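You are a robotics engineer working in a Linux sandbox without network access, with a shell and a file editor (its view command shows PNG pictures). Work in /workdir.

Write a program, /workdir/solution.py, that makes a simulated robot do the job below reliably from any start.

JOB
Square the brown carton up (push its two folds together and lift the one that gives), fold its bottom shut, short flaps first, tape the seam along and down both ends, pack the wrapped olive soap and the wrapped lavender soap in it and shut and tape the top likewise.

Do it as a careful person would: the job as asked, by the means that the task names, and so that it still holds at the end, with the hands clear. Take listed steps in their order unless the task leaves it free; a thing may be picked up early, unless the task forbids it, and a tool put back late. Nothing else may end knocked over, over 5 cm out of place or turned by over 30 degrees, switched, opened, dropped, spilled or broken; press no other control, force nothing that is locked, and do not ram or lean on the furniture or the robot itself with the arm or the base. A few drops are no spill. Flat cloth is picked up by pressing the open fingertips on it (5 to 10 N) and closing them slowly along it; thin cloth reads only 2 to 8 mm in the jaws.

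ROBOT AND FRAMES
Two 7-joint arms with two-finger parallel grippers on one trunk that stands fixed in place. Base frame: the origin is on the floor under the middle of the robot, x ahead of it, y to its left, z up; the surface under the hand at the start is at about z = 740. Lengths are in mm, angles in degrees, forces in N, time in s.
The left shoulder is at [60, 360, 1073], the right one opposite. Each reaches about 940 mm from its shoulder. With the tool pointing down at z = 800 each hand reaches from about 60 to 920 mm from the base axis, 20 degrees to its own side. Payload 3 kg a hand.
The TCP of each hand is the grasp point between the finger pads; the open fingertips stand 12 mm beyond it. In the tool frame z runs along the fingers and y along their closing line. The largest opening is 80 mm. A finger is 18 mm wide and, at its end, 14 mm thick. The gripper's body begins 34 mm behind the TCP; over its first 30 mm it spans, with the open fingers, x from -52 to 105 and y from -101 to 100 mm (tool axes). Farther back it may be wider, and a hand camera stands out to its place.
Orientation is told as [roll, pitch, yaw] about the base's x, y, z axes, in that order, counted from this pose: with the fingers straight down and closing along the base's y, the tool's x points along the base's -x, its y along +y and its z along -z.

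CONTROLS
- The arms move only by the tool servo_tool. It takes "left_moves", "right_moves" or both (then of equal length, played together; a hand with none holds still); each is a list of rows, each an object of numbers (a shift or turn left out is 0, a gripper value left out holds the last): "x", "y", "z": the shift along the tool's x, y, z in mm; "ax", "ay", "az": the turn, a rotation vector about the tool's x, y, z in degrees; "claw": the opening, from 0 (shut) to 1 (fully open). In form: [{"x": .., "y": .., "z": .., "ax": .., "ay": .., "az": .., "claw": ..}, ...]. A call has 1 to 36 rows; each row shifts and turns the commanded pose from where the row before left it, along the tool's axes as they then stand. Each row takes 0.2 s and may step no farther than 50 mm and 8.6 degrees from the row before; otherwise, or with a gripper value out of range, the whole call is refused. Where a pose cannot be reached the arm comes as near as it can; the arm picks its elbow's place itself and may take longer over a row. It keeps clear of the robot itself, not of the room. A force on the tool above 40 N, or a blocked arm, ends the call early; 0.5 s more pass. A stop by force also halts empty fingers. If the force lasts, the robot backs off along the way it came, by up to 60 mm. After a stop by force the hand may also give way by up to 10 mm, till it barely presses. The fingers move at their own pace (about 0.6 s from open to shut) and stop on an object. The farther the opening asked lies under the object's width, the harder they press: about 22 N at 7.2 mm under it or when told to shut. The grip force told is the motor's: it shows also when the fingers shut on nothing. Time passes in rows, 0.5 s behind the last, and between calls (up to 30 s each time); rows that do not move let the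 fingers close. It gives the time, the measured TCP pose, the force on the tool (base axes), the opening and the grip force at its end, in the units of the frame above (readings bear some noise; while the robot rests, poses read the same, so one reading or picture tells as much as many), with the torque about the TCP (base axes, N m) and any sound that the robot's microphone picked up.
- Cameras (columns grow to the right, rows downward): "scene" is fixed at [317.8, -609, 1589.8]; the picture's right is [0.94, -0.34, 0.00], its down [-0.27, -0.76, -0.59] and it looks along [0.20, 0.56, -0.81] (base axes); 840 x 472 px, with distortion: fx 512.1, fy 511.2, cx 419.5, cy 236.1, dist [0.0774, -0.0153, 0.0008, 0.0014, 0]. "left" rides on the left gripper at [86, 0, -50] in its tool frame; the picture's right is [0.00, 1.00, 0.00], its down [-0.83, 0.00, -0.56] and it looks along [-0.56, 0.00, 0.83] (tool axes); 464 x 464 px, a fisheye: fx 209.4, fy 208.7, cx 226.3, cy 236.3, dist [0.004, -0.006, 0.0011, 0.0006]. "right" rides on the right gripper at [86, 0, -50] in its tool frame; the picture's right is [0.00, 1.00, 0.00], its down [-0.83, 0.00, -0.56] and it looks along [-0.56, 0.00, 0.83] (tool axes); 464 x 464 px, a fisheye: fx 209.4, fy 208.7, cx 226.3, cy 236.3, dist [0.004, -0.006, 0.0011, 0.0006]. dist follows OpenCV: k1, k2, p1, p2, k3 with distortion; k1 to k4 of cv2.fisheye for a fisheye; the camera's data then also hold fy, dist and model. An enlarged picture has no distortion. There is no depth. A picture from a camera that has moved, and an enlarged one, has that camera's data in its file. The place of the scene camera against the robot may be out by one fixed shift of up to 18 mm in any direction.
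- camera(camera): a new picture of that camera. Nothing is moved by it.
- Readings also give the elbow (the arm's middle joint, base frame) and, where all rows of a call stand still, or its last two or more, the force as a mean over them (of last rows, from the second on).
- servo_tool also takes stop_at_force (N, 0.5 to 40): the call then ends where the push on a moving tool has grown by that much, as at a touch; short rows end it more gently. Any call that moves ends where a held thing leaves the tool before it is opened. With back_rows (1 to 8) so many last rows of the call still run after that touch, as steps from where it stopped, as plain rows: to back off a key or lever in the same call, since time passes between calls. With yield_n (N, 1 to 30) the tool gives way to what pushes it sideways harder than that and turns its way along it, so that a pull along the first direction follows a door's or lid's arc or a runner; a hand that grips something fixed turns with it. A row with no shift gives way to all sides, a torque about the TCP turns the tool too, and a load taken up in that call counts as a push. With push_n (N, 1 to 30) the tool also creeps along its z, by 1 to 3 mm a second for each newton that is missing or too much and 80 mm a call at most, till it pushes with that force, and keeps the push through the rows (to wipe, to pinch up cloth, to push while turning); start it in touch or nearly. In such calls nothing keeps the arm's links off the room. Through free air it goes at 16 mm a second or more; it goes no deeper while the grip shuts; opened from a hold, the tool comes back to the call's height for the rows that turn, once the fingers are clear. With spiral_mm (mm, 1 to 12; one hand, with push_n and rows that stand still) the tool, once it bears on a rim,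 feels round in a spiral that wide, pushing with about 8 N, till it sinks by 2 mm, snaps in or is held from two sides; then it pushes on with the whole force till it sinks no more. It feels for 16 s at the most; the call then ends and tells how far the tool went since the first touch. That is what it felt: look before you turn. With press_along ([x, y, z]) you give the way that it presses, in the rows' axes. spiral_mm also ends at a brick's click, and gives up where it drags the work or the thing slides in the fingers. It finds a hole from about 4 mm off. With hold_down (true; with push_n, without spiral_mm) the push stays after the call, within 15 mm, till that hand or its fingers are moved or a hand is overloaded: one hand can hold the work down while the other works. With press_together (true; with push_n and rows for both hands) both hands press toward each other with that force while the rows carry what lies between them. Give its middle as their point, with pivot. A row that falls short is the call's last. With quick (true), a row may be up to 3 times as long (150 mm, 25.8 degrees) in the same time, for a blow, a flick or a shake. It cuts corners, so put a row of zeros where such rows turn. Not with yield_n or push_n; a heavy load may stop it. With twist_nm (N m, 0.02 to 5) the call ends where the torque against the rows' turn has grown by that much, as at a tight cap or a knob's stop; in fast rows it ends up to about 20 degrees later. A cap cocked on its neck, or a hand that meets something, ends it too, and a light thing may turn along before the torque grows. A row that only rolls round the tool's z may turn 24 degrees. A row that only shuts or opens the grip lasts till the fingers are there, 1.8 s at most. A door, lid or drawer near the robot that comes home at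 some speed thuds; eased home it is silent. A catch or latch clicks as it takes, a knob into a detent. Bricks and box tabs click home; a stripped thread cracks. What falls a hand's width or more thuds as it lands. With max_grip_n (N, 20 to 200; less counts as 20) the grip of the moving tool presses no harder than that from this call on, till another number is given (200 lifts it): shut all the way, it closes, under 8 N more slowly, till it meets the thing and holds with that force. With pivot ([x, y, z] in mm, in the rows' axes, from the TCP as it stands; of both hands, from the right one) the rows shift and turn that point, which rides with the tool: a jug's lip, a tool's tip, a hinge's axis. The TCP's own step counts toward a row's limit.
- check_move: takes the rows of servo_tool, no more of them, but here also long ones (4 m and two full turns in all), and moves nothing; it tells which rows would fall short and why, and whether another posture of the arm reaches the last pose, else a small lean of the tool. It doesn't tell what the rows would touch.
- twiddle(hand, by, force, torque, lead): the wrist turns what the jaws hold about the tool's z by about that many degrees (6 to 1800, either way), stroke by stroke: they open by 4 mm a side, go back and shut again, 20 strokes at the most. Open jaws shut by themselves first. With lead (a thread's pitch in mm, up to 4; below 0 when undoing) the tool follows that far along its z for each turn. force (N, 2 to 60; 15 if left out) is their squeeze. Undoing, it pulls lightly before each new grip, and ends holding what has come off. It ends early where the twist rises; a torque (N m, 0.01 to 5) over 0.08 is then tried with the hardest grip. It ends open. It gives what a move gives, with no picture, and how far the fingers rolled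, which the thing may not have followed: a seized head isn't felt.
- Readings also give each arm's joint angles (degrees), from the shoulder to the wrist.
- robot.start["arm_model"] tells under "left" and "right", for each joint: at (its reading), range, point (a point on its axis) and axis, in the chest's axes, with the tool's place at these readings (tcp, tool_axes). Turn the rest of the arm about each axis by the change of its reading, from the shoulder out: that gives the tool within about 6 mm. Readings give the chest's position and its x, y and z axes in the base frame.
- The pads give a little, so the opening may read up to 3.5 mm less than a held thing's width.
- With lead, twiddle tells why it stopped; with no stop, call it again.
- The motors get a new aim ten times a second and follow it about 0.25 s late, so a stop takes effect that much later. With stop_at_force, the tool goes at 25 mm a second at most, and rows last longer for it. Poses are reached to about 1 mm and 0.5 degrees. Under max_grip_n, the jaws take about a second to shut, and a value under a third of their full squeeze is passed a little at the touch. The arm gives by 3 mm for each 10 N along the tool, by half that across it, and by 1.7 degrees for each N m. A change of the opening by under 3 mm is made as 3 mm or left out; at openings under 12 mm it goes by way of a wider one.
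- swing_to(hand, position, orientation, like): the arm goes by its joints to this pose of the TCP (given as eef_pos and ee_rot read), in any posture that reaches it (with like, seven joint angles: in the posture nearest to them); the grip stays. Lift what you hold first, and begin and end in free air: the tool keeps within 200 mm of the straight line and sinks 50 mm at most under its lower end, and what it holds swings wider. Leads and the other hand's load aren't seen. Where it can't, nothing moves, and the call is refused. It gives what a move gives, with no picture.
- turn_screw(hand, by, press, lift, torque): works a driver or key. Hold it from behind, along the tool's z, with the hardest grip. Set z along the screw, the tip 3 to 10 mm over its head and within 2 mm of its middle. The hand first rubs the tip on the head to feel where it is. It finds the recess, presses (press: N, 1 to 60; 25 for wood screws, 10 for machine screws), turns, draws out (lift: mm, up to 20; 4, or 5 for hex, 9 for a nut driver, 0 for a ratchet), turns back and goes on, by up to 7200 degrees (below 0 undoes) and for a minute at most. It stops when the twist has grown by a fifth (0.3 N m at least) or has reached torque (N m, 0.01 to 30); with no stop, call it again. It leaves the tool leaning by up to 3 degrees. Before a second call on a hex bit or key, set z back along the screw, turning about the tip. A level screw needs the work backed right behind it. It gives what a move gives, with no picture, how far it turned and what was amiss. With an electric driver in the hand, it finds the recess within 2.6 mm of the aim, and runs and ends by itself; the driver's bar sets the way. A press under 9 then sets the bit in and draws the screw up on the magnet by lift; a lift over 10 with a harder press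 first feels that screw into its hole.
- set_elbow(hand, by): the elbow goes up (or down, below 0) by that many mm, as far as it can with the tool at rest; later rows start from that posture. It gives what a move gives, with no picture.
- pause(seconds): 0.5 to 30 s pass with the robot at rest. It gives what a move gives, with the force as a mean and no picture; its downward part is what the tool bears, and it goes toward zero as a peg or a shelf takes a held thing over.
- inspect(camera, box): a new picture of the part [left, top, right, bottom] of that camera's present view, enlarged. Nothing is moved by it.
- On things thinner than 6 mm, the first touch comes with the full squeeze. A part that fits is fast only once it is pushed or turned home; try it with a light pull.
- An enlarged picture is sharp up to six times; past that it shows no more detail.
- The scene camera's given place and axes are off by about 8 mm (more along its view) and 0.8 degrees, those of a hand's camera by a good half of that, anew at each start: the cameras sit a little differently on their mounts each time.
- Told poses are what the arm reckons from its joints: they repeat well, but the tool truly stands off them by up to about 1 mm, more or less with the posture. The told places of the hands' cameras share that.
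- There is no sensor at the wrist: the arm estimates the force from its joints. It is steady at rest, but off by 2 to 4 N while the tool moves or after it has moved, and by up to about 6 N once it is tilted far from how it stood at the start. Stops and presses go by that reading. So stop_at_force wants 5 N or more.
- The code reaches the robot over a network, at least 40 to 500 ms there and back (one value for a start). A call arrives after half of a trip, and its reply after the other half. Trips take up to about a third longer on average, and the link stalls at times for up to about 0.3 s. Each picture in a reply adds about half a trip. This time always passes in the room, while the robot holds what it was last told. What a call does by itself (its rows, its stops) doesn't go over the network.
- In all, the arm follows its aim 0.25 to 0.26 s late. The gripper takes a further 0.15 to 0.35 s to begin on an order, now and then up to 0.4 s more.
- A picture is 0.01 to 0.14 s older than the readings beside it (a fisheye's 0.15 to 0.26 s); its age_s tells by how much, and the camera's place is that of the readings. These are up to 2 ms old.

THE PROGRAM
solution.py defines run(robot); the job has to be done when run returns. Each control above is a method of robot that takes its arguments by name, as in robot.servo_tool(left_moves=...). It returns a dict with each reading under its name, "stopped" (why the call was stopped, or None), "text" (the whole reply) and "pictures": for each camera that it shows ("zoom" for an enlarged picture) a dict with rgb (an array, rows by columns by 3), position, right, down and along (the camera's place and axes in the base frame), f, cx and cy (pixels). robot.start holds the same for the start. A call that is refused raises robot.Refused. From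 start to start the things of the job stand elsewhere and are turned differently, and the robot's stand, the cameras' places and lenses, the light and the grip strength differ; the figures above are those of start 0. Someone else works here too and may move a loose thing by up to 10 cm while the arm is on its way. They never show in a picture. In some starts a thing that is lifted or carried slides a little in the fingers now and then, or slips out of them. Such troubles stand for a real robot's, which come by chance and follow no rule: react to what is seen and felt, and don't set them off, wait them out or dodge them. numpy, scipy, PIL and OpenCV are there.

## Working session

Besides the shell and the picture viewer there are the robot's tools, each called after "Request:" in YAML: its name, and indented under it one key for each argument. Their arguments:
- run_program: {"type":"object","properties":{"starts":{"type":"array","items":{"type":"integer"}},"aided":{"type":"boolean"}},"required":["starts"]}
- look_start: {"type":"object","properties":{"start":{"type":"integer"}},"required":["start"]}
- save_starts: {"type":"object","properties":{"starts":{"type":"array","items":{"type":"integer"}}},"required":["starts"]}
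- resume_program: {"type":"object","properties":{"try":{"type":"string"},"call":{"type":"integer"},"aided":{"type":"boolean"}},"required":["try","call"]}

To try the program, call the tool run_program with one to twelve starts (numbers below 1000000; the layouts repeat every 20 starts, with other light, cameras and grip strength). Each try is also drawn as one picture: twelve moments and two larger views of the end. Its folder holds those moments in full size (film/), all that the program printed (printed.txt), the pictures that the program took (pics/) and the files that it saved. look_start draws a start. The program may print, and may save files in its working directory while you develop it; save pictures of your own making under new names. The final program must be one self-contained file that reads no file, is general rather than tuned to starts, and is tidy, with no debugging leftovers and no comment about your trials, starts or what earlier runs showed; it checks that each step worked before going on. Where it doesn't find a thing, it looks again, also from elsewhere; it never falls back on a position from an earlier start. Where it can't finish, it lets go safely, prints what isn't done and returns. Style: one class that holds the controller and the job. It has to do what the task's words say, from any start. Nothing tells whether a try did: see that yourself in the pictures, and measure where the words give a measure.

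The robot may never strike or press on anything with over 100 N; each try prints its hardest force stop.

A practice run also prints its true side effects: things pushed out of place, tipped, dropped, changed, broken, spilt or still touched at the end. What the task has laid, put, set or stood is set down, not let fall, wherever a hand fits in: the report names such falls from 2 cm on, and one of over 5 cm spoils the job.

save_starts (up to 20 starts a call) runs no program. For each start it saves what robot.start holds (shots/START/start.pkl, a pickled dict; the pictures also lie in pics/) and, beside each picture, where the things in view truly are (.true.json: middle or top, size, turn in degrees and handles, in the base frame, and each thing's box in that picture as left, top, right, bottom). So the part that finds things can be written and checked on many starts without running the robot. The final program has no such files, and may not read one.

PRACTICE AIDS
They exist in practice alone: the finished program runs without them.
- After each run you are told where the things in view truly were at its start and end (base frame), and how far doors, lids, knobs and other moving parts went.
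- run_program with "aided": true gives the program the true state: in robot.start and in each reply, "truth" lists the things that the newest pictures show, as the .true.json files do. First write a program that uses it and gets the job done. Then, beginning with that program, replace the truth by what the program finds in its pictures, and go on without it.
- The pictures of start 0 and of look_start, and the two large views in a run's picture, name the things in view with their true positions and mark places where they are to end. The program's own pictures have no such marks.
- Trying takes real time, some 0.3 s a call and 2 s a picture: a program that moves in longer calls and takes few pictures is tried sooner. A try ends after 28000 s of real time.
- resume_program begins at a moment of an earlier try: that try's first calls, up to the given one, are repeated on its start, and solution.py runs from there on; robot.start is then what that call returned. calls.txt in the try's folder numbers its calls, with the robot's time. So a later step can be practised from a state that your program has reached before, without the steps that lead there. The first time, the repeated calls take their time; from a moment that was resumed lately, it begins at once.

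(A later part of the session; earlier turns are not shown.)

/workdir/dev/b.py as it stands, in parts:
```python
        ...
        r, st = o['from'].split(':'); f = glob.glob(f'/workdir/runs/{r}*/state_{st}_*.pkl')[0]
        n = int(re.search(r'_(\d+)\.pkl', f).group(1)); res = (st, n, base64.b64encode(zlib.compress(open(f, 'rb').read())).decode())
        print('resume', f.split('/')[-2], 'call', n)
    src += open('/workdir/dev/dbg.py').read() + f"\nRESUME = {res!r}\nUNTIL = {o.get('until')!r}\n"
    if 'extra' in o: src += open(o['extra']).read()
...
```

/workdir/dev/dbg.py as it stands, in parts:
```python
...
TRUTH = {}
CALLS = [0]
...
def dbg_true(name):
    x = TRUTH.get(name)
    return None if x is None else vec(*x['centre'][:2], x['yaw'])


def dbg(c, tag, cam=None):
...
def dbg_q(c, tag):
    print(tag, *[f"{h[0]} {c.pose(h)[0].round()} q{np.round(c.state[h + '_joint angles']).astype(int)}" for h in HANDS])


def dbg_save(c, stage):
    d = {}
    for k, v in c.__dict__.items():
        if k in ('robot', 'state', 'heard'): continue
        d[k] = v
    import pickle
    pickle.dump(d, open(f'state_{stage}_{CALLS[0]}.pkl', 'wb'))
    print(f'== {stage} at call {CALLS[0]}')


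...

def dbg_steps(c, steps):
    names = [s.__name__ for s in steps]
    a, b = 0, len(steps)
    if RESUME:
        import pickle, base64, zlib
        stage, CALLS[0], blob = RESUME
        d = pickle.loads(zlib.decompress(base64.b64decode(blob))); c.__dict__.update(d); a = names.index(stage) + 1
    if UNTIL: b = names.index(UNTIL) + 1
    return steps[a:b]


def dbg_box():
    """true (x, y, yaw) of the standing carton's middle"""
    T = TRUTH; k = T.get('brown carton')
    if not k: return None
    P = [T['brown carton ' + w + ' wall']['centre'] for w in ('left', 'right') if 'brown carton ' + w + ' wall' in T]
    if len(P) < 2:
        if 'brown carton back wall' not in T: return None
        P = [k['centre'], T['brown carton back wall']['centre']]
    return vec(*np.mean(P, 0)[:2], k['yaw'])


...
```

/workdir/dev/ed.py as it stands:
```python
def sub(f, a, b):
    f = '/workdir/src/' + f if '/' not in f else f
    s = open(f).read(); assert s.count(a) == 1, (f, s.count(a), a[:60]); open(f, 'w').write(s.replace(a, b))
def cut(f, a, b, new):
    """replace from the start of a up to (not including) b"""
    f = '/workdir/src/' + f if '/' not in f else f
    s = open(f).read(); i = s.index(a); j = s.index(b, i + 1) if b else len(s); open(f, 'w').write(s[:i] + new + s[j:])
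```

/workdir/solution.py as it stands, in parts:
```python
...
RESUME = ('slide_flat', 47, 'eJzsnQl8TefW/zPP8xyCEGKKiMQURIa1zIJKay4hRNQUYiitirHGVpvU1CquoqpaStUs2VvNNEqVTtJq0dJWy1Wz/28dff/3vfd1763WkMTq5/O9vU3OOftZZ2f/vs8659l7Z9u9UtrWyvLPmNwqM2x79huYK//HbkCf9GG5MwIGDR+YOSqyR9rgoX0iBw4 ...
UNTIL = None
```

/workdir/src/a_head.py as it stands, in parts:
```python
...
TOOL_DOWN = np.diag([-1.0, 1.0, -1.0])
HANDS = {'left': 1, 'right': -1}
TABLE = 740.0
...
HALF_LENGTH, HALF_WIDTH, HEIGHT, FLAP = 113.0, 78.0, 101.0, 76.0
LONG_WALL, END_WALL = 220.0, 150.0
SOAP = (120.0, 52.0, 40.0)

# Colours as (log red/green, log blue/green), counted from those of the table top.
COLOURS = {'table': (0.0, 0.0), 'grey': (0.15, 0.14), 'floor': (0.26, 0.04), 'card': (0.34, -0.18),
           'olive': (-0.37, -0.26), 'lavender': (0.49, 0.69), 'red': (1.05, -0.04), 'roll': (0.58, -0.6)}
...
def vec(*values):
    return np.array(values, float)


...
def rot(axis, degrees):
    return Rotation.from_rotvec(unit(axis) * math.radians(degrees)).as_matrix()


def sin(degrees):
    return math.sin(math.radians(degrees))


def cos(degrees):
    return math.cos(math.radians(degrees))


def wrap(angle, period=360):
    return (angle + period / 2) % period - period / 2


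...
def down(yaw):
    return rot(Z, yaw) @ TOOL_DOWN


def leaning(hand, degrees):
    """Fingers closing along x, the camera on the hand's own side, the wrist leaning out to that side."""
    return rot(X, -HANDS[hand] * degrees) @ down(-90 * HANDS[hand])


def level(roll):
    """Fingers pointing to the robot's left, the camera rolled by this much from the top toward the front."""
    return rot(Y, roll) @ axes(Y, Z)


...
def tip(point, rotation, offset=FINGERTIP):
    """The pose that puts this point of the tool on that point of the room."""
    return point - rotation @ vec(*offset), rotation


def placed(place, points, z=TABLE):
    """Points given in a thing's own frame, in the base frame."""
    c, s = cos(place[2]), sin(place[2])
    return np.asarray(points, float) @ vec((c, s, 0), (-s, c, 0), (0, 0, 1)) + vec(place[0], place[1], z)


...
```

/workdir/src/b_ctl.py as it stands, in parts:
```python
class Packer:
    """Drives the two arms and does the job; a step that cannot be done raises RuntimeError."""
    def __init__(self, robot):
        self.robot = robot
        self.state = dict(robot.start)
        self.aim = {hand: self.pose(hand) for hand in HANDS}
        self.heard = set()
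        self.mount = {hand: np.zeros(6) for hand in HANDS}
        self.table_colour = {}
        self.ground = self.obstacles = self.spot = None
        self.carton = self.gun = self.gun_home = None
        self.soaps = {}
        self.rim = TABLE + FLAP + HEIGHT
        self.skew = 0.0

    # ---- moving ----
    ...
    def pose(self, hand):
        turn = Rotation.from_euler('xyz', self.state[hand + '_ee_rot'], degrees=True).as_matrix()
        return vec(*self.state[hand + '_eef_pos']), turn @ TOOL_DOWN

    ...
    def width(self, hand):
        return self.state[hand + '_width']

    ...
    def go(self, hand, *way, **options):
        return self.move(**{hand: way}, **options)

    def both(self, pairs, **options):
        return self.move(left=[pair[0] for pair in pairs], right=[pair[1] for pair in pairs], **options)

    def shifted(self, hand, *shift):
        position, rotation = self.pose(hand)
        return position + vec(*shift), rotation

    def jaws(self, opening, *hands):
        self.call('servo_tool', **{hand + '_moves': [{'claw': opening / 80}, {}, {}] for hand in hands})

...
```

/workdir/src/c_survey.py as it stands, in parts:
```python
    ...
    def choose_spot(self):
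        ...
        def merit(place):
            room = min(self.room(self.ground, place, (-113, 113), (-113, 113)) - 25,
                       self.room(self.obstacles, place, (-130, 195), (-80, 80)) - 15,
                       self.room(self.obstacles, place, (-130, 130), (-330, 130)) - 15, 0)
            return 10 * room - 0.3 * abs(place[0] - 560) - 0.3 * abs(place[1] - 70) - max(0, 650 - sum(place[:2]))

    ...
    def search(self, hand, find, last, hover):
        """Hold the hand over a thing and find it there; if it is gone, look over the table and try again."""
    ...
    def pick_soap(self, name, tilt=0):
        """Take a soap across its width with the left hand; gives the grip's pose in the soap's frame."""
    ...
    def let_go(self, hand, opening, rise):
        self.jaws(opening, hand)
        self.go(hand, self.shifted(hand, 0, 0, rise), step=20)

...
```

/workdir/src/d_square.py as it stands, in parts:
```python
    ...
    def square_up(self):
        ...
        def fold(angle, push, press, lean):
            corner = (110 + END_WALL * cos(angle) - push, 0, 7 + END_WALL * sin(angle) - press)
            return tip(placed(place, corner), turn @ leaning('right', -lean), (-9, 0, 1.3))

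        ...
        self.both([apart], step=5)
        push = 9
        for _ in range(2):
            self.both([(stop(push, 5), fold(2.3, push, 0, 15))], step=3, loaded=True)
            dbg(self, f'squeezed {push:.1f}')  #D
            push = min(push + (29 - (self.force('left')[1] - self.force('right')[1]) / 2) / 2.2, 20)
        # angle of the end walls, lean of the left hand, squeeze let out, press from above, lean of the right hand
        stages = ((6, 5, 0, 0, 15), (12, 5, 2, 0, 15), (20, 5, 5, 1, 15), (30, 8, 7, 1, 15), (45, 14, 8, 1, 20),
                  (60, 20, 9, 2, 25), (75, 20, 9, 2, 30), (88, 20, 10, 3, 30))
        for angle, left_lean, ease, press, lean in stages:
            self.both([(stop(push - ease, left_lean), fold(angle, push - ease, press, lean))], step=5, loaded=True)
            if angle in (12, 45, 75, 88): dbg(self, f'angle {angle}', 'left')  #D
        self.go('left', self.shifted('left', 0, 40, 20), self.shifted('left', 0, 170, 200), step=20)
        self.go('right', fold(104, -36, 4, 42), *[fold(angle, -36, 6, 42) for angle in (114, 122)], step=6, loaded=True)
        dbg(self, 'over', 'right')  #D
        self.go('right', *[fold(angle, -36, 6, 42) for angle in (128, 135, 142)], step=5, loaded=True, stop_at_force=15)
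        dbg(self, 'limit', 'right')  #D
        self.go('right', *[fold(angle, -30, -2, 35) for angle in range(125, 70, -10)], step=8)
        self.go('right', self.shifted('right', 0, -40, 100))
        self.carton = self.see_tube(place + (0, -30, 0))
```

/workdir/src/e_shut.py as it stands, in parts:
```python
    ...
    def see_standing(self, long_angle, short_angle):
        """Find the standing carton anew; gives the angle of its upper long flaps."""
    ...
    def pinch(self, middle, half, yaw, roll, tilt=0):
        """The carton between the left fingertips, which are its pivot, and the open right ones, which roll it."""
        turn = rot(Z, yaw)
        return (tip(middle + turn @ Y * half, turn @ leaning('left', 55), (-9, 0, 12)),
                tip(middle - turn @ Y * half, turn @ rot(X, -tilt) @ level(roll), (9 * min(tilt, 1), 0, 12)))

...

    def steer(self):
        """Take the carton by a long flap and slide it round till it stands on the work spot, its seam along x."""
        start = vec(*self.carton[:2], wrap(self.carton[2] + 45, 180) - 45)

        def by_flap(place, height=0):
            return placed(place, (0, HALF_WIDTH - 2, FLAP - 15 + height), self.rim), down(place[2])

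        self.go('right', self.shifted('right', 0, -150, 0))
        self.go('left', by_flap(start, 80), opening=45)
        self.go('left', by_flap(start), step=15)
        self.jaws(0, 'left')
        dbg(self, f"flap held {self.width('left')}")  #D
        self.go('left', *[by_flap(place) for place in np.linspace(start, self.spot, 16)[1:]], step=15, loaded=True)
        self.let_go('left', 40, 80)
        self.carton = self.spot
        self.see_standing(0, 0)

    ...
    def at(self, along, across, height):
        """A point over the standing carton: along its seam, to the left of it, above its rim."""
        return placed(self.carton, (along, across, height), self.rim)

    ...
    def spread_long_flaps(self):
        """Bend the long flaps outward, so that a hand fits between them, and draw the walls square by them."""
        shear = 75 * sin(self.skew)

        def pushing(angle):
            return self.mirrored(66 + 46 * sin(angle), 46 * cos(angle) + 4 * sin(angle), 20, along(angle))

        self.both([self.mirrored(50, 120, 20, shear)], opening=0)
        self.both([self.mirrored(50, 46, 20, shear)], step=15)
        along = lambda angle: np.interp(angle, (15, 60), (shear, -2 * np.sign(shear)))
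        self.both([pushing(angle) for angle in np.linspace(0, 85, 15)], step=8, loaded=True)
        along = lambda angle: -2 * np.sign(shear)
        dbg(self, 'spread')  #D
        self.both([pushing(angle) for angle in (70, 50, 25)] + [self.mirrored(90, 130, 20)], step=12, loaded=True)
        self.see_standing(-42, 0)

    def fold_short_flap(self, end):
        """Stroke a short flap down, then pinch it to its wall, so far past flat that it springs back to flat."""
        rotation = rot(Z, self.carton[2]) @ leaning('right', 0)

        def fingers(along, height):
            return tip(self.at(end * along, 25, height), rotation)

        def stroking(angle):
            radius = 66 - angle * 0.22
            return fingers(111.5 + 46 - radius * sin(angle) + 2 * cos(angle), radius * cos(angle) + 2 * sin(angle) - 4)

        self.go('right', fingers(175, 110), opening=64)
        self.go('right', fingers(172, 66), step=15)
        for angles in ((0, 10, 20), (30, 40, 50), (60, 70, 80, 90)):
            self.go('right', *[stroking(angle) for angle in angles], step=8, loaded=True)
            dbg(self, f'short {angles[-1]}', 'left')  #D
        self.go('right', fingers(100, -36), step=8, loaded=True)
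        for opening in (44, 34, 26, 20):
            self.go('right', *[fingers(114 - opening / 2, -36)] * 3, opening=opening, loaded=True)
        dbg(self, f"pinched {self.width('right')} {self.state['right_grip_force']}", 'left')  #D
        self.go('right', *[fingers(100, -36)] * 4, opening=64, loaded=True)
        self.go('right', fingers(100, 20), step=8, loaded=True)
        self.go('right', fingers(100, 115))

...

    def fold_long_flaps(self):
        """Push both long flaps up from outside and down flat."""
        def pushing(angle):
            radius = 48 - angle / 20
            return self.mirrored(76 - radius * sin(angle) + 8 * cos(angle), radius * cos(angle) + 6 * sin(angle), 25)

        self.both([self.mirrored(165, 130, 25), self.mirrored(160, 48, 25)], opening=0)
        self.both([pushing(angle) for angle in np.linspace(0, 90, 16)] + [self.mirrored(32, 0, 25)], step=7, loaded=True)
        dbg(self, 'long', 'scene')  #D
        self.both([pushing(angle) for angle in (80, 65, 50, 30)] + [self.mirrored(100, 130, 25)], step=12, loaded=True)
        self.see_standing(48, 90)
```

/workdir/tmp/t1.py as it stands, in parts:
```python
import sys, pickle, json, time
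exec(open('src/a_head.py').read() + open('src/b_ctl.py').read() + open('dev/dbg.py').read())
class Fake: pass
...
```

View /workdir/tmp/a.jpg

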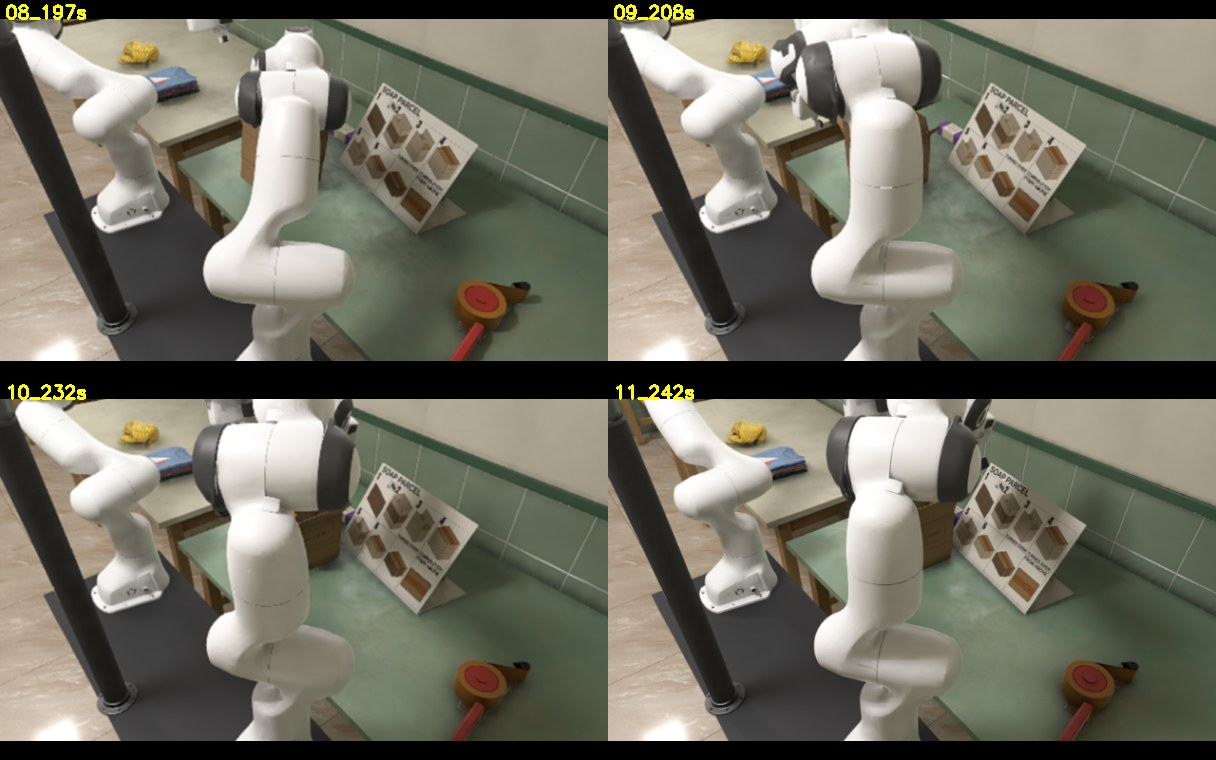

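```bash
cd /workdir; python3 - <<'E'
exec(open('/workdir/dev/ed.py').read())
sub('d_square.py', "(88, 20, 10, 3, 30))", "(88, 20, 10, 6, 35))")
sub('d_square.py', "fold(104, -36, 4, 42)", "fold(104, -36, 6, 42)")
sub('c_survey.py', "(-113, 113), (-113, 113)) - 25", "(-113, 113), (-113, 113)) - 20")
sub('e_shut.py', "    def steer(self):", '''    def crease_short_flaps(self):
        """Fold both short flaps at once, each hand holding against the other: the empty carton slides easily."""
        place = vec(*self.carton[:2], wrap(self.carton[2], 180) % 180 - 90)

        def fingers(out, height):
            return [tip(placed(place, (0, side * out, height), self.rim),
                        rot(Z, place[2]) @ rot(X, -side * 10) @ TOOL_DOWN, (0, -side * 54, 12))
                    for hand, side in HANDS.items()]

        def stroking(angle):
            radius = 62 - angle * 0.26
            return fingers(111.5 - radius * sin(angle) + 2 * cos(angle), radius * cos(angle) + 2 * sin(angle) - 4)

        self.both([fingers(135, 130), fingers(130, 60)], opening=80)
        self.both([stroking(angle) for angle in range(0, 91, 10)] + [fingers(74, -26)], step=7, loaded=True)
        dbg(self, 'creased', 'left')  #D
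        self.both([fingers(74, 25), fingers(90, 130)], step=12, loaded=True)
        self.see_standing(0, 70)

    def steer(self):''')
sub('e_shut.py', '''        self.carton = self.spot
        self.see_standing(0, 0)''', '''        self.carton = self.spot
        self.see_standing(0, 70)''')
sub('e_shut.py', "        self.see_standing(-42, 0)", "        self.see_standing(-42, self.short_angle)")
cut('e_shut.py', "    def fold_short_flap(self, end):", "    def fold_long_flaps", '''    def fold_short_flap(self, hand, end):
        """Stroke a short flap down, then pinch it to its wall, so far past flat that it springs back to flat."""
        other = next(name for name in HANDS if name != hand)
        rotation = rot(Z, self.carton[2]) @ leaning(hand, 0)

        def fingers(along, height):
            return tip(self.at(end * along, -25 * HANDS[hand], height), rotation)

        def stroking(angle):
            radius = 66 - angle * 0.22
            return fingers(111.5 + 46 - radius * sin(angle) + 2 * cos(angle), radius * cos(angle) + 2 * sin(angle) - 4)

        self.go(other, self.shifted(other, 0, 150 * HANDS[other], 0))
        self.go(hand, fingers(170, 100), opening=64)
        self.go(hand, fingers(170, 66), step=15)
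        for angles in ((0, 10, 20, 30, 40, 50), (60, 70, 80, 90)):
            self.go(hand, *[stroking(angle) for angle in angles], step=8, loaded=True)
            dbg(self, f'short {angles[-1]}', other)  #D
        self.go(hand, fingers(100, -36), step=8, loaded=True)
        for opening in (44, 34, 26, 20):
            self.go(hand, *[fingers(114 - opening / 2, -36)] * 3, opening=opening, loaded=True)
        dbg(self, f"pinched {self.width(hand)} {self.state[hand + '_grip_force']}", other)  #D
        self.go(hand, *[fingers(100, -36)] * 4, opening=64, loaded=True)
        self.go(hand, fingers(100, 20), step=8, loaded=True)
        self.go(hand, fingers(100, 100))
        self.go(hand, self.shifted(hand, 0, 200 * HANDS[hand], 40))

    def fold_short_flaps(self):
        for hand, end in (('left', 1), ('right', -1)):
            self.fold_short_flap(hand, end)
            self.see_standing(-42, 90)

''')
sub('b_ctl.py', "        self.skew = 0.0\n", "        self.skew = self.short_angle = 0.0\n")
sub('e_shut.py', "        self.both([fingers(74, 25), fingers(90, 130)], step=12, loaded=True)\n", "        self.both([fingers(74, 25), fingers(90, 130)], step=12, loaded=True)\n        self.short_angle = 70\n")
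sub('a_head.py', "SOAP = (120.0, 52.0, 40.0)\n", "SOAP = (120.0, 52.0, 40.0)\n# In the tape gun's frame: where it is held, and the middle of its roller.\nGUN_GRIP, GUN_ROLLER = (-50.0, -17.0, 31.0), (141.3, -50.3, 26.0)\n")
E
cat > src/f_tape.py <<'E'
    # ---- taping ----

    def gun_grip(self, place, height=0):
        return placed(place, GUN_GRIP) + Z * height, down(place[2])

    def pick_gun(self):
        for _ in range(4):
            self.gun = self.search('right', self.find_gun, self.gun,
                                   lambda place: (placed(place, (10, -10, 230)), down(place[2])))
            print('gun', self.gun, dbg_true('red tape gun'))  #D
            self.go('right', self.gun_grip(self.gun, 60), opening=60)
            if self.go('right', self.gun_grip(self.gun), step=5, stop_at_force=12):
                self.jaws(0, 'right')
                if 17 < self.width('right') < 27 and self.go('right', self.gun_grip(self.gun, 250), step=20):
                    return
            self.let_go('right', 60, 150)
        raise RuntimeError('the tape gun cannot be picked up')

    def return_gun(self):
        self.go('right', self.gun_grip(self.gun_home, 280))
        self.go('right', self.gun_grip(self.gun_home, 25), step=25)
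        self.go('right', self.gun_grip(self.gun_home, -1), step=5, stop_at_force=10)
        self.let_go('right', 60, 230)
        self.gun = self.gun_home

    def roller(self, along, height, lean):
        """The gun's roller over the seam, the handle leaning toward the robot by this much."""
        offset = TOOL_DOWN @ (vec(*GUN_ROLLER) - GUN_GRIP)
        return tip(self.at(along, 0, height), rot(Z, self.carton[2]) @ level(-lean), offset)

    def hold_flaps(self):
        """One left fingertip on each long flap, near the end that is taped last."""
        rotation = rot(Z, self.carton[2] - 45) @ rot(Y, -35) @ TOOL_DOWN
        self.go('left', tip(self.at(-55, 0, 95), rotation), opening=80)
        self.go('left', tip(self.at(-55, 0, -1), rotation), step=8)
        dbg(self, 'held', 'right')  #D

    def tape(self):
        """Roll tape up the far end, along the seam and down the near end, and cut it there."""
        self.go('right', self.shifted('right', 0, -200, 0))
        self.hold_flaps()
        self.pick_gun()
        start = self.roller(160, 70, 0)
        self.go('right', (start[0] - Y * 170, start[1]), start)
        dbg_q(self, 'q')  #D
        self.go('right', self.roller(145, -70, 0), step=20)
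        self.heard.clear()
        self.go('right', self.roller(130, -70, 0), self.roller(119, -70, 0), step=4, loaded=True)
        dbg(self, 'far wall')  #D
        corner = [self.roller(113 + 7 * cos(angle), 2 + 9 * sin(angle), 0) for angle in (20, 45, 70, 90)]
        self.go('right', self.roller(119, 2, 0), *corner, step=5, loaded=True)
        self.go('right', self.roller(70, 11, 5), self.roller(5, 11, 5), step=8, loaded=True)
        dbg(self, f'mid {self.heard}')  #D
        self.go('left', self.shifted('left', 0, 0, 25), self.shifted('left', -30, 150, 70), step=12)
        self.go('right', self.roller(-30, 11, 10), self.roller(-100, 11, 10), step=10, loaded=True)
        self.go('right', *[self.roller(-100, 11.5, lean) for lean in range(15, 61, 5)], step=20, loaded=True)
        dbg_q(self, 'q')  #D
        rotation = rot(Z, self.carton[2] - 90) @ rot(Y, -25) @ TOOL_DOWN
        self.go('left', tip(self.at(55, 130, 70), rotation), tip(self.at(55, 45, 40), rotation))
        self.go('left', tip(self.at(55, 45, -1), rotation), step=6)
        corner = ((-116, 11.5), (-124, 9), (-129, 2), (-127, -4), (-120, -5), (-120, -72))
        self.go('right', *[self.roller(along, height, 60) for along, height in corner], step=5, loaded=True)
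        dbg(self, f'near wall {self.heard}')  #D
        self.go('right', self.roller(-120, -72, 50), self.roller(-120, -72, 42), step=8, loaded=True)
        dbg(self, f'cut {self.heard}')  #D
        dbg_q(self, 'q')  #D
        self.go('right', self.roller(-150, -70, 45), step=8, loaded=True)
        self.go('left', self.shifted('left', 0, 0, 25), self.shifted('left', 0, 200, 150), step=20)
        away = self.roller(-140, 80, 45)
        self.go('right', away, (away[0] + (60, -200, 0), away[1]))
        self.return_gun()
        self.see_standing(90, 90)

E
cat > src/g_pack.py <<'E'
    # ---- packing ----

    def turn_over(self):
        """A half turn that stands the carton on its taped bottom."""
        yaw, middle = self.carton[2], self.at(0, 0, -HEIGHT / 2 - 4)
        self.go('right', (middle + (0, -240, 200), level(-180)), opening=80)
        self.both([self.pinch(middle + Z * 130, HALF_WIDTH + 90, yaw, -180), self.pinch(middle, HALF_WIDTH + 20, yaw, -180)])
        self.both([self.pinch(middle, HALF_WIDTH - 5, yaw, -180)], step=4, loaded=True)
        dbg(self, 'pinched')  #D
        middle[2] = TABLE + 190
        self.both([self.pinch(middle, HALF_WIDTH - 5, yaw, roll) for roll in (-180, -120, -60, 0)], step=10, loaded=True)
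        dbg(self, 'turned', 'left')  #D
        middle[2] = TABLE + HEIGHT / 2 + 6
        self.both([self.pinch(middle + Z * 40, HALF_WIDTH - 5, yaw, 0, 18), self.pinch(middle, HALF_WIDTH - 5, yaw, 0, 18)],
                  step=6, loaded=True)
        dbg(self, 'down', 'left')  #D
        self.both([self.pinch(middle, HALF_WIDTH + 20, yaw, 0, 18)], step=5, loaded=True)
        self.both([self.pinch(middle + Z * 90, HALF_WIDTH + 80, yaw, 0), self.pinch(middle + Z * 250, HALF_WIDTH + 130, yaw, -90)])
        self.rim, self.short_angle = TABLE + HEIGHT + 2, 0
        self.see_standing(0, 0)

    def pack_soap(self, name, floor):
        """Lay a soap across the middle of the carton, clear of the short flaps' swing."""
        self.go('right', self.shifted('right', 0, -200, 0))
        point, rotation = self.pick_soap(name, tilt=22)
        self.go('left', self.shifted('left', 0, 0, 170))

        def over(height):
            return placed(self.carton, (0, 0, point[2] + height), floor), rot(Z, self.carton[2] - 90) @ rotation

        self.go('left', over(self.rim + 100 - floor))
        self.go('left', over(self.rim - floor), step=20)
        self.go('left', over(-2), step=5, stop_at_force=8)
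        dbg(self, f'set {self.pose("left")[0][2] - point[2]:.1f}', 'right')  #D
        self.jaws(64, 'left')
        self.go('left', over(self.rim - floor), step=10)
        self.go('left', over(self.rim + 100 - floor))
        self.see_standing(-42, 0)
        print(TRUTH.get(f'wrapped {name} soap'))  #D

    def pack_soaps(self):
        for layer, name in enumerate(self.soaps):
            self.pack_soap(name, TABLE + 3 + layer * SOAP[2])

E
cat > src/z_tail.py <<'E'
    def work(self):
        steps = [self.survey, self.park_soaps, self.slide_flat, self.square_up, self.stand_on_top,
                 self.crease_short_flaps, self.steer, self.spread_long_flaps, self.fold_short_flaps,
                 self.fold_long_flaps, self.tape, self.turn_over, self.spread_long_flaps, self.pack_soaps,
                 self.fold_short_flaps, self.fold_long_flaps, self.tape]
        steps = dbg_steps(self, steps)  #D
        for step in steps:
            step()
            dbg_save(self, step)  #D


def run(robot):
    Packer(robot).work()
E
python3 - <<'E'
exec(open('/workdir/dev/ed.py').read())
cut('/workdir/dev/dbg.py', "def dbg_steps", "def dbg_box", '''STEP = [0]


def dbg_steps(c, steps):
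    a = 0
    if RESUME:
        import pickle, base64, zlib
        a, CALLS[0], blob = RESUME
        c.__dict__.update(pickle.loads(zlib.decompress(base64.b64decode(blob))))
    STEP[0] = a
    return steps[a:int(UNTIL) if UNTIL else None]


''')
sub('/workdir/dev/dbg.py', "    pickle.dump(d, open(f'state_{stage}_{CALLS[0]}.pkl', 'wb'))\n    print(f'== {stage} at call {CALLS[0]}')", "    STEP[0] += 1\n    pickle.dump(d, open(f'state_{STEP[0]}_{CALLS[0]}.pkl', 'wb'))\n    print(f'== {STEP[0]} {stage.__name__} call {CALLS[0]}')")
sub('/workdir/dev/b.py', "res = (st, n,", "res = (int(st), n,")
E
cp runs/029_start14/state_stand_on_top_85.pkl runs/029_start14/state_5_85.pkl; python3 dev/b.py from=029:5 until=11; tail -3 runs/029_start14/calls.txt
```

```text
resume 029_start14 call 85
156 242.1 s pause
157 242.2 s camera
158 242.2 s camera
```

Request:
resume_program:
  try: "029_start14"
  call: 85
  aided: true

```text
start 14: the program ran to its end; ended at 347 s after 112 calls; force stops 0; side effects: none; picture: runs/030_start14/film.png
truly, at the start (base frame, mm): brown carton middle [490.0, -112.0, 742.0], turned -99.0 degrees; wrapped olive soap middle [356.0, 185.0, 760.0], turned 167.0 degrees; brown carton inside top [446.0, -105.0, 818.0], turned -99.0 degrees; wrapped lavender soap middle [477.0, 143.0, 760.0], turned -80.0 degrees; leaflet middle [746.0, -70.0, 873.0], turned -100.0 degrees; brown carton back top flap middle [554.0, -274.0, 751.0], turned to 0.0 degrees (shut 90.0, open 0.0); brown carton right top flap middle [544.0, -308.0, 744.0], turned to -0.0 degrees (shut 90.0, open 0.0); brown carton front top flap middle [578.0, -126.0, 742.0], turned to 0.0 degrees (shut 90.0, open 0.0); brown carton left top flap middle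 [579.0, -91.0, 748.0], turned to 0.0 degrees (shut 90.0, open 0.0); brown carton back wall middle [466.0, -260.0, 751.0], turned to 178.0 degrees (shut 90.0, open 0.0); brown carton right wall middle [460.0, -295.0, 744.0], turned to 2.0 degrees (shut 90.0, open 0.0); brown carton left wall middle [495.0, -78.0, 748.0], turned to 2.0 degrees (shut 90.0, open 0.0); brown carton left bottom flap middle [412.0, -64.0, 748.0], turned to 0.0 degrees (shut 90.0, open 0.0); brown carton back bottom flap middle [378.0, -246.0, 751.0], turned to 0.0 degrees (shut 90.0, open 0.0); brown carton right bottom flap middle [377.0, -281.0, 744.0], turned to -0.0 degrees (shut 90.0, open 0.0); brown carton front bottom flap middle [402.0, -98.0, 742.0], turned to 0.0 degrees (shut 90.0, open 0.0)
truly, at the end (base frame, mm): brown carton middle [481.0, 90.0, 866.0], turned 8.0 degrees; wrapped olive soap middle [667.0, 329.0, 760.0], turned -180.0 degrees; brown carton inside top [471.0, 166.0, 911.0], turned 8.0 degrees; wrapped lavender soap middle [805.0, 255.0, 760.0], turned -91.0 degrees; brown carton back bottom flap middle [468.0, 205.0, 920.0], turned to 86.3 degrees (shut 90.0, open 0.0); brown carton back wall middle [463.0, 242.0, 866.0], turned to 91.3 degrees (shut 90.0, open 0.0); brown carton front bottom flap middle [476.0, 127.0, 920.0], turned to 86.1 degrees (shut 90.0, open 0.0); brown carton left wall middle [361.0, 151.0, 866.0], turned to 88.7 degrees (shut 90.0, open 0.0); brown carton back top flap middle [463.0, 241.0, 778.0], turned to 1.5 degrees (shut 90.0, open 0.0); red tape gun middle [484.0, -538.0, 769.0], turned 8.0 degrees; brown carton left top flap middle [361.0, 151.0, 782.0], turned to 0.0 degrees (shut 90.0, open 0.0); brown carton right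 top flap middle [583.0, 181.0, 782.0], turned to 0.0 degrees (shut 90.0, open 0.0); brown carton front top flap middle [481.0, 90.0, 778.0], turned to 0.6 degrees (shut 90.0, open 0.0)
truly, parts that move: brown carton back top flap turns from 90 (shut) to 0 (open) degrees: 0 at the start, -0.4 to 2.2 on the way, 1.5 at the end; brown carton right top flap turns from 90 (shut) to 0 (open) degrees: -0 at the start, -0 to -0 on the way, 0 at the end; brown carton front top flap turns from 90 (shut) to 0 (open) degrees: 0 at the start, 0 to 1.1 on the way, 0.6 at the end; brown carton left top flap turns from 90 (shut) to 0 (open) degrees: 0 at the start, 0 to 0 on the way, 0 at the end; brown carton back wall turns from 90 (shut) to 0 (open) degrees: 178 at the start, 45.1 to 178 on the way, 91.3 at the end; brown carton right wall turns from 90 (shut) to 0 (open) degrees: 2 at the start, 2 to 134.9 on the way, 89.3 at the end; brown carton left wall turns from 90 (shut) to 0 (open) degrees: 2 at the start, 2 to 134.9 on the way, 88.7 at the end; brown carton left bottom flap turns from 90 (shut) to 0 (open) degrees: 0 at the start, 0 to 154.7 on the way, 89.5 at the end
0s] short 50 C [477.0, 91.0, 866.0] y5.0 t90 W87 b:69,85,-38,-39 t:0,0,1,0 FL [ 1. -2. -0.] FR [-1. -0. -1.]
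[139|233s] short 90 C [475.0, 91.0, 866.0] y5.0 t90 W87 b:90,84,-38,-39 t:0,0,1,0 FL [ 1. -2.  1.] FR [-0.  1.  1.]
   STOP 144 stopped in row 3 (right hand): the held thing left the tool; the commanded pose is now the measured 
   STOP 145 stopped in row 3 (right hand): the held thing left the tool; the commanded pose is now the measured 
[145|239s] pinched 18.6 4.0 C [483.0, 96.0, 867.0] y8.0 t90 W86 b:155,84,-38,-39 t:0,0,1,0 FL [ 0. -2.  1.] FR [-1.  1. -0.]
[154] standing [471.7 174.2   9.1 -38.5   3.1] 0.86 err [2.2 1.2 1.1] W87 b:84,84,-38,-39 t:0,0,1,0
== 9 fold_short_flaps call 154
[156|256s] long C [478.0, 100.0, 866.0] y9.0 t90 Wnan b:90,90,90,90 t:0,nan,1,1 FL [-2.  2. 13.] FR [ 1. -1.  8.]
[162] standing [467.6 177.2   9.6  44.    2.4] 0.87 err [0.6 1.2 0.6] Wnan b:87,88,45,45 t:0,nan,1,1
== 10 fold_long_flaps call 162
[165|270s] held C [478.0, 89.0, 866.0] y8.0 t90 Wnan b:90,90,90,90 t:0,nan,1,2 FL [-3. -2. 26.] FR [ 2. -0. -1.]
gun [ 496.7 -534.3    9.1] [ 489. -536.   10.]
q l [408. 172. 933.] q[-21 -24  63 161 112  16 -96] r [ 657.  204. 1180.] q[25 39 12 71 92 65 67]
[176|295s] far wall FL [-3. -2. 27.] FR [ 3.  3. -1.]
   >> 178 heard: snap
[178|304s] mid {'rip', 'snap'} FL [-4. -2. 27.] FR [-2.  1.  0.]
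q l [378. 321. 994.] q[  63  -47  -47  159  132  -28 -163] r [ 223.  131. 1054.] q[ 29 -11  31 154 136  66 -32]
   >> 182 left hand out of reach, approached as far as the arm can: row 3 (row 3: joint 6, 7 at its end (1 is at the shoulder); short by 4.0 mm and 1.0 degrees)
   >> 183 left hand out of reach, approached as far as the arm can: row 5 (row 5: joint 6, 7 at its end (1 is at the shoulder); short by 5.0 mm and 2.0 degrees)
[184|324s] near wall {'rip', 'snap'} FL [-0. -3.  0.] FR [-2.  2. -0.]
[185|326s] cut {'rip', 'snap'} FL [ 1. -4. -1.] FR [-3.  3. -1.]
q l [441. 305. 982.] q[  88  -38  -76  138  151  -33 -209] r [ 249.  135. 1010.] q[ 26   0  30 150 133  69 -21]
   >> 187 left hand out of reach, approached as far as the arm can: row 1 (row 1: joint 6, 7 at its end (1 is at the shoulder); short by 8.0 mm and 0.0 degrees)
   >> 188 heard: snap
   >> 194 left hand out of reach, approached as far as the arm can: row 1 (row 1: joint 6, 7 at its end (1 is at the shoulder); short by 8.0 mm and 2.0 degrees)
[197] standing [468.9 162.7   7.  104.5   4.3] 0.96 err [-3.1 -3.3 -1. ] Wnan b:90,90,86,86 t:0,0,1,2
== 11 tape call 197
```

```bash
cd /workdir; ls; ls src dev runs | head -120; wc -l src/*
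```

```text
dev
pics
runs
shots
solution.py
src
start0
tmp
dev:
b.py
dbg.py
e1.py
ed.py
f.py
kin.py
kin2.py
lib.py
m.py
off.py
p.sh
vt.py

runs:
002_start3
003_start19
004_start3
005_start3
006_start3
007_start3
008_start3
009_start3
010_start3
011_start3
012_start3
013_start3
014_start3
015_start3
016_start3
017_start3
018_start3
019_start3
020_start3
021_start3
022_start3
023_start3
024_start3
025_start3
026_start14
027_start14
028_start14
029_start14
030_start14

src:
a_head.py
b_ctl.py
c_survey.py
d_square.py
e_shut.py
f_tape.py
g_pack.py
z_tail.py
  194 src/a_head.py
  263 src/b_ctl.py
  159 src/c_survey.py
  114 src/d_square.py
  142 src/e_shut.py
   73 src/f_tape.py
   44 src/g_pack.py
   13 src/z_tail.py
 1002 total
```

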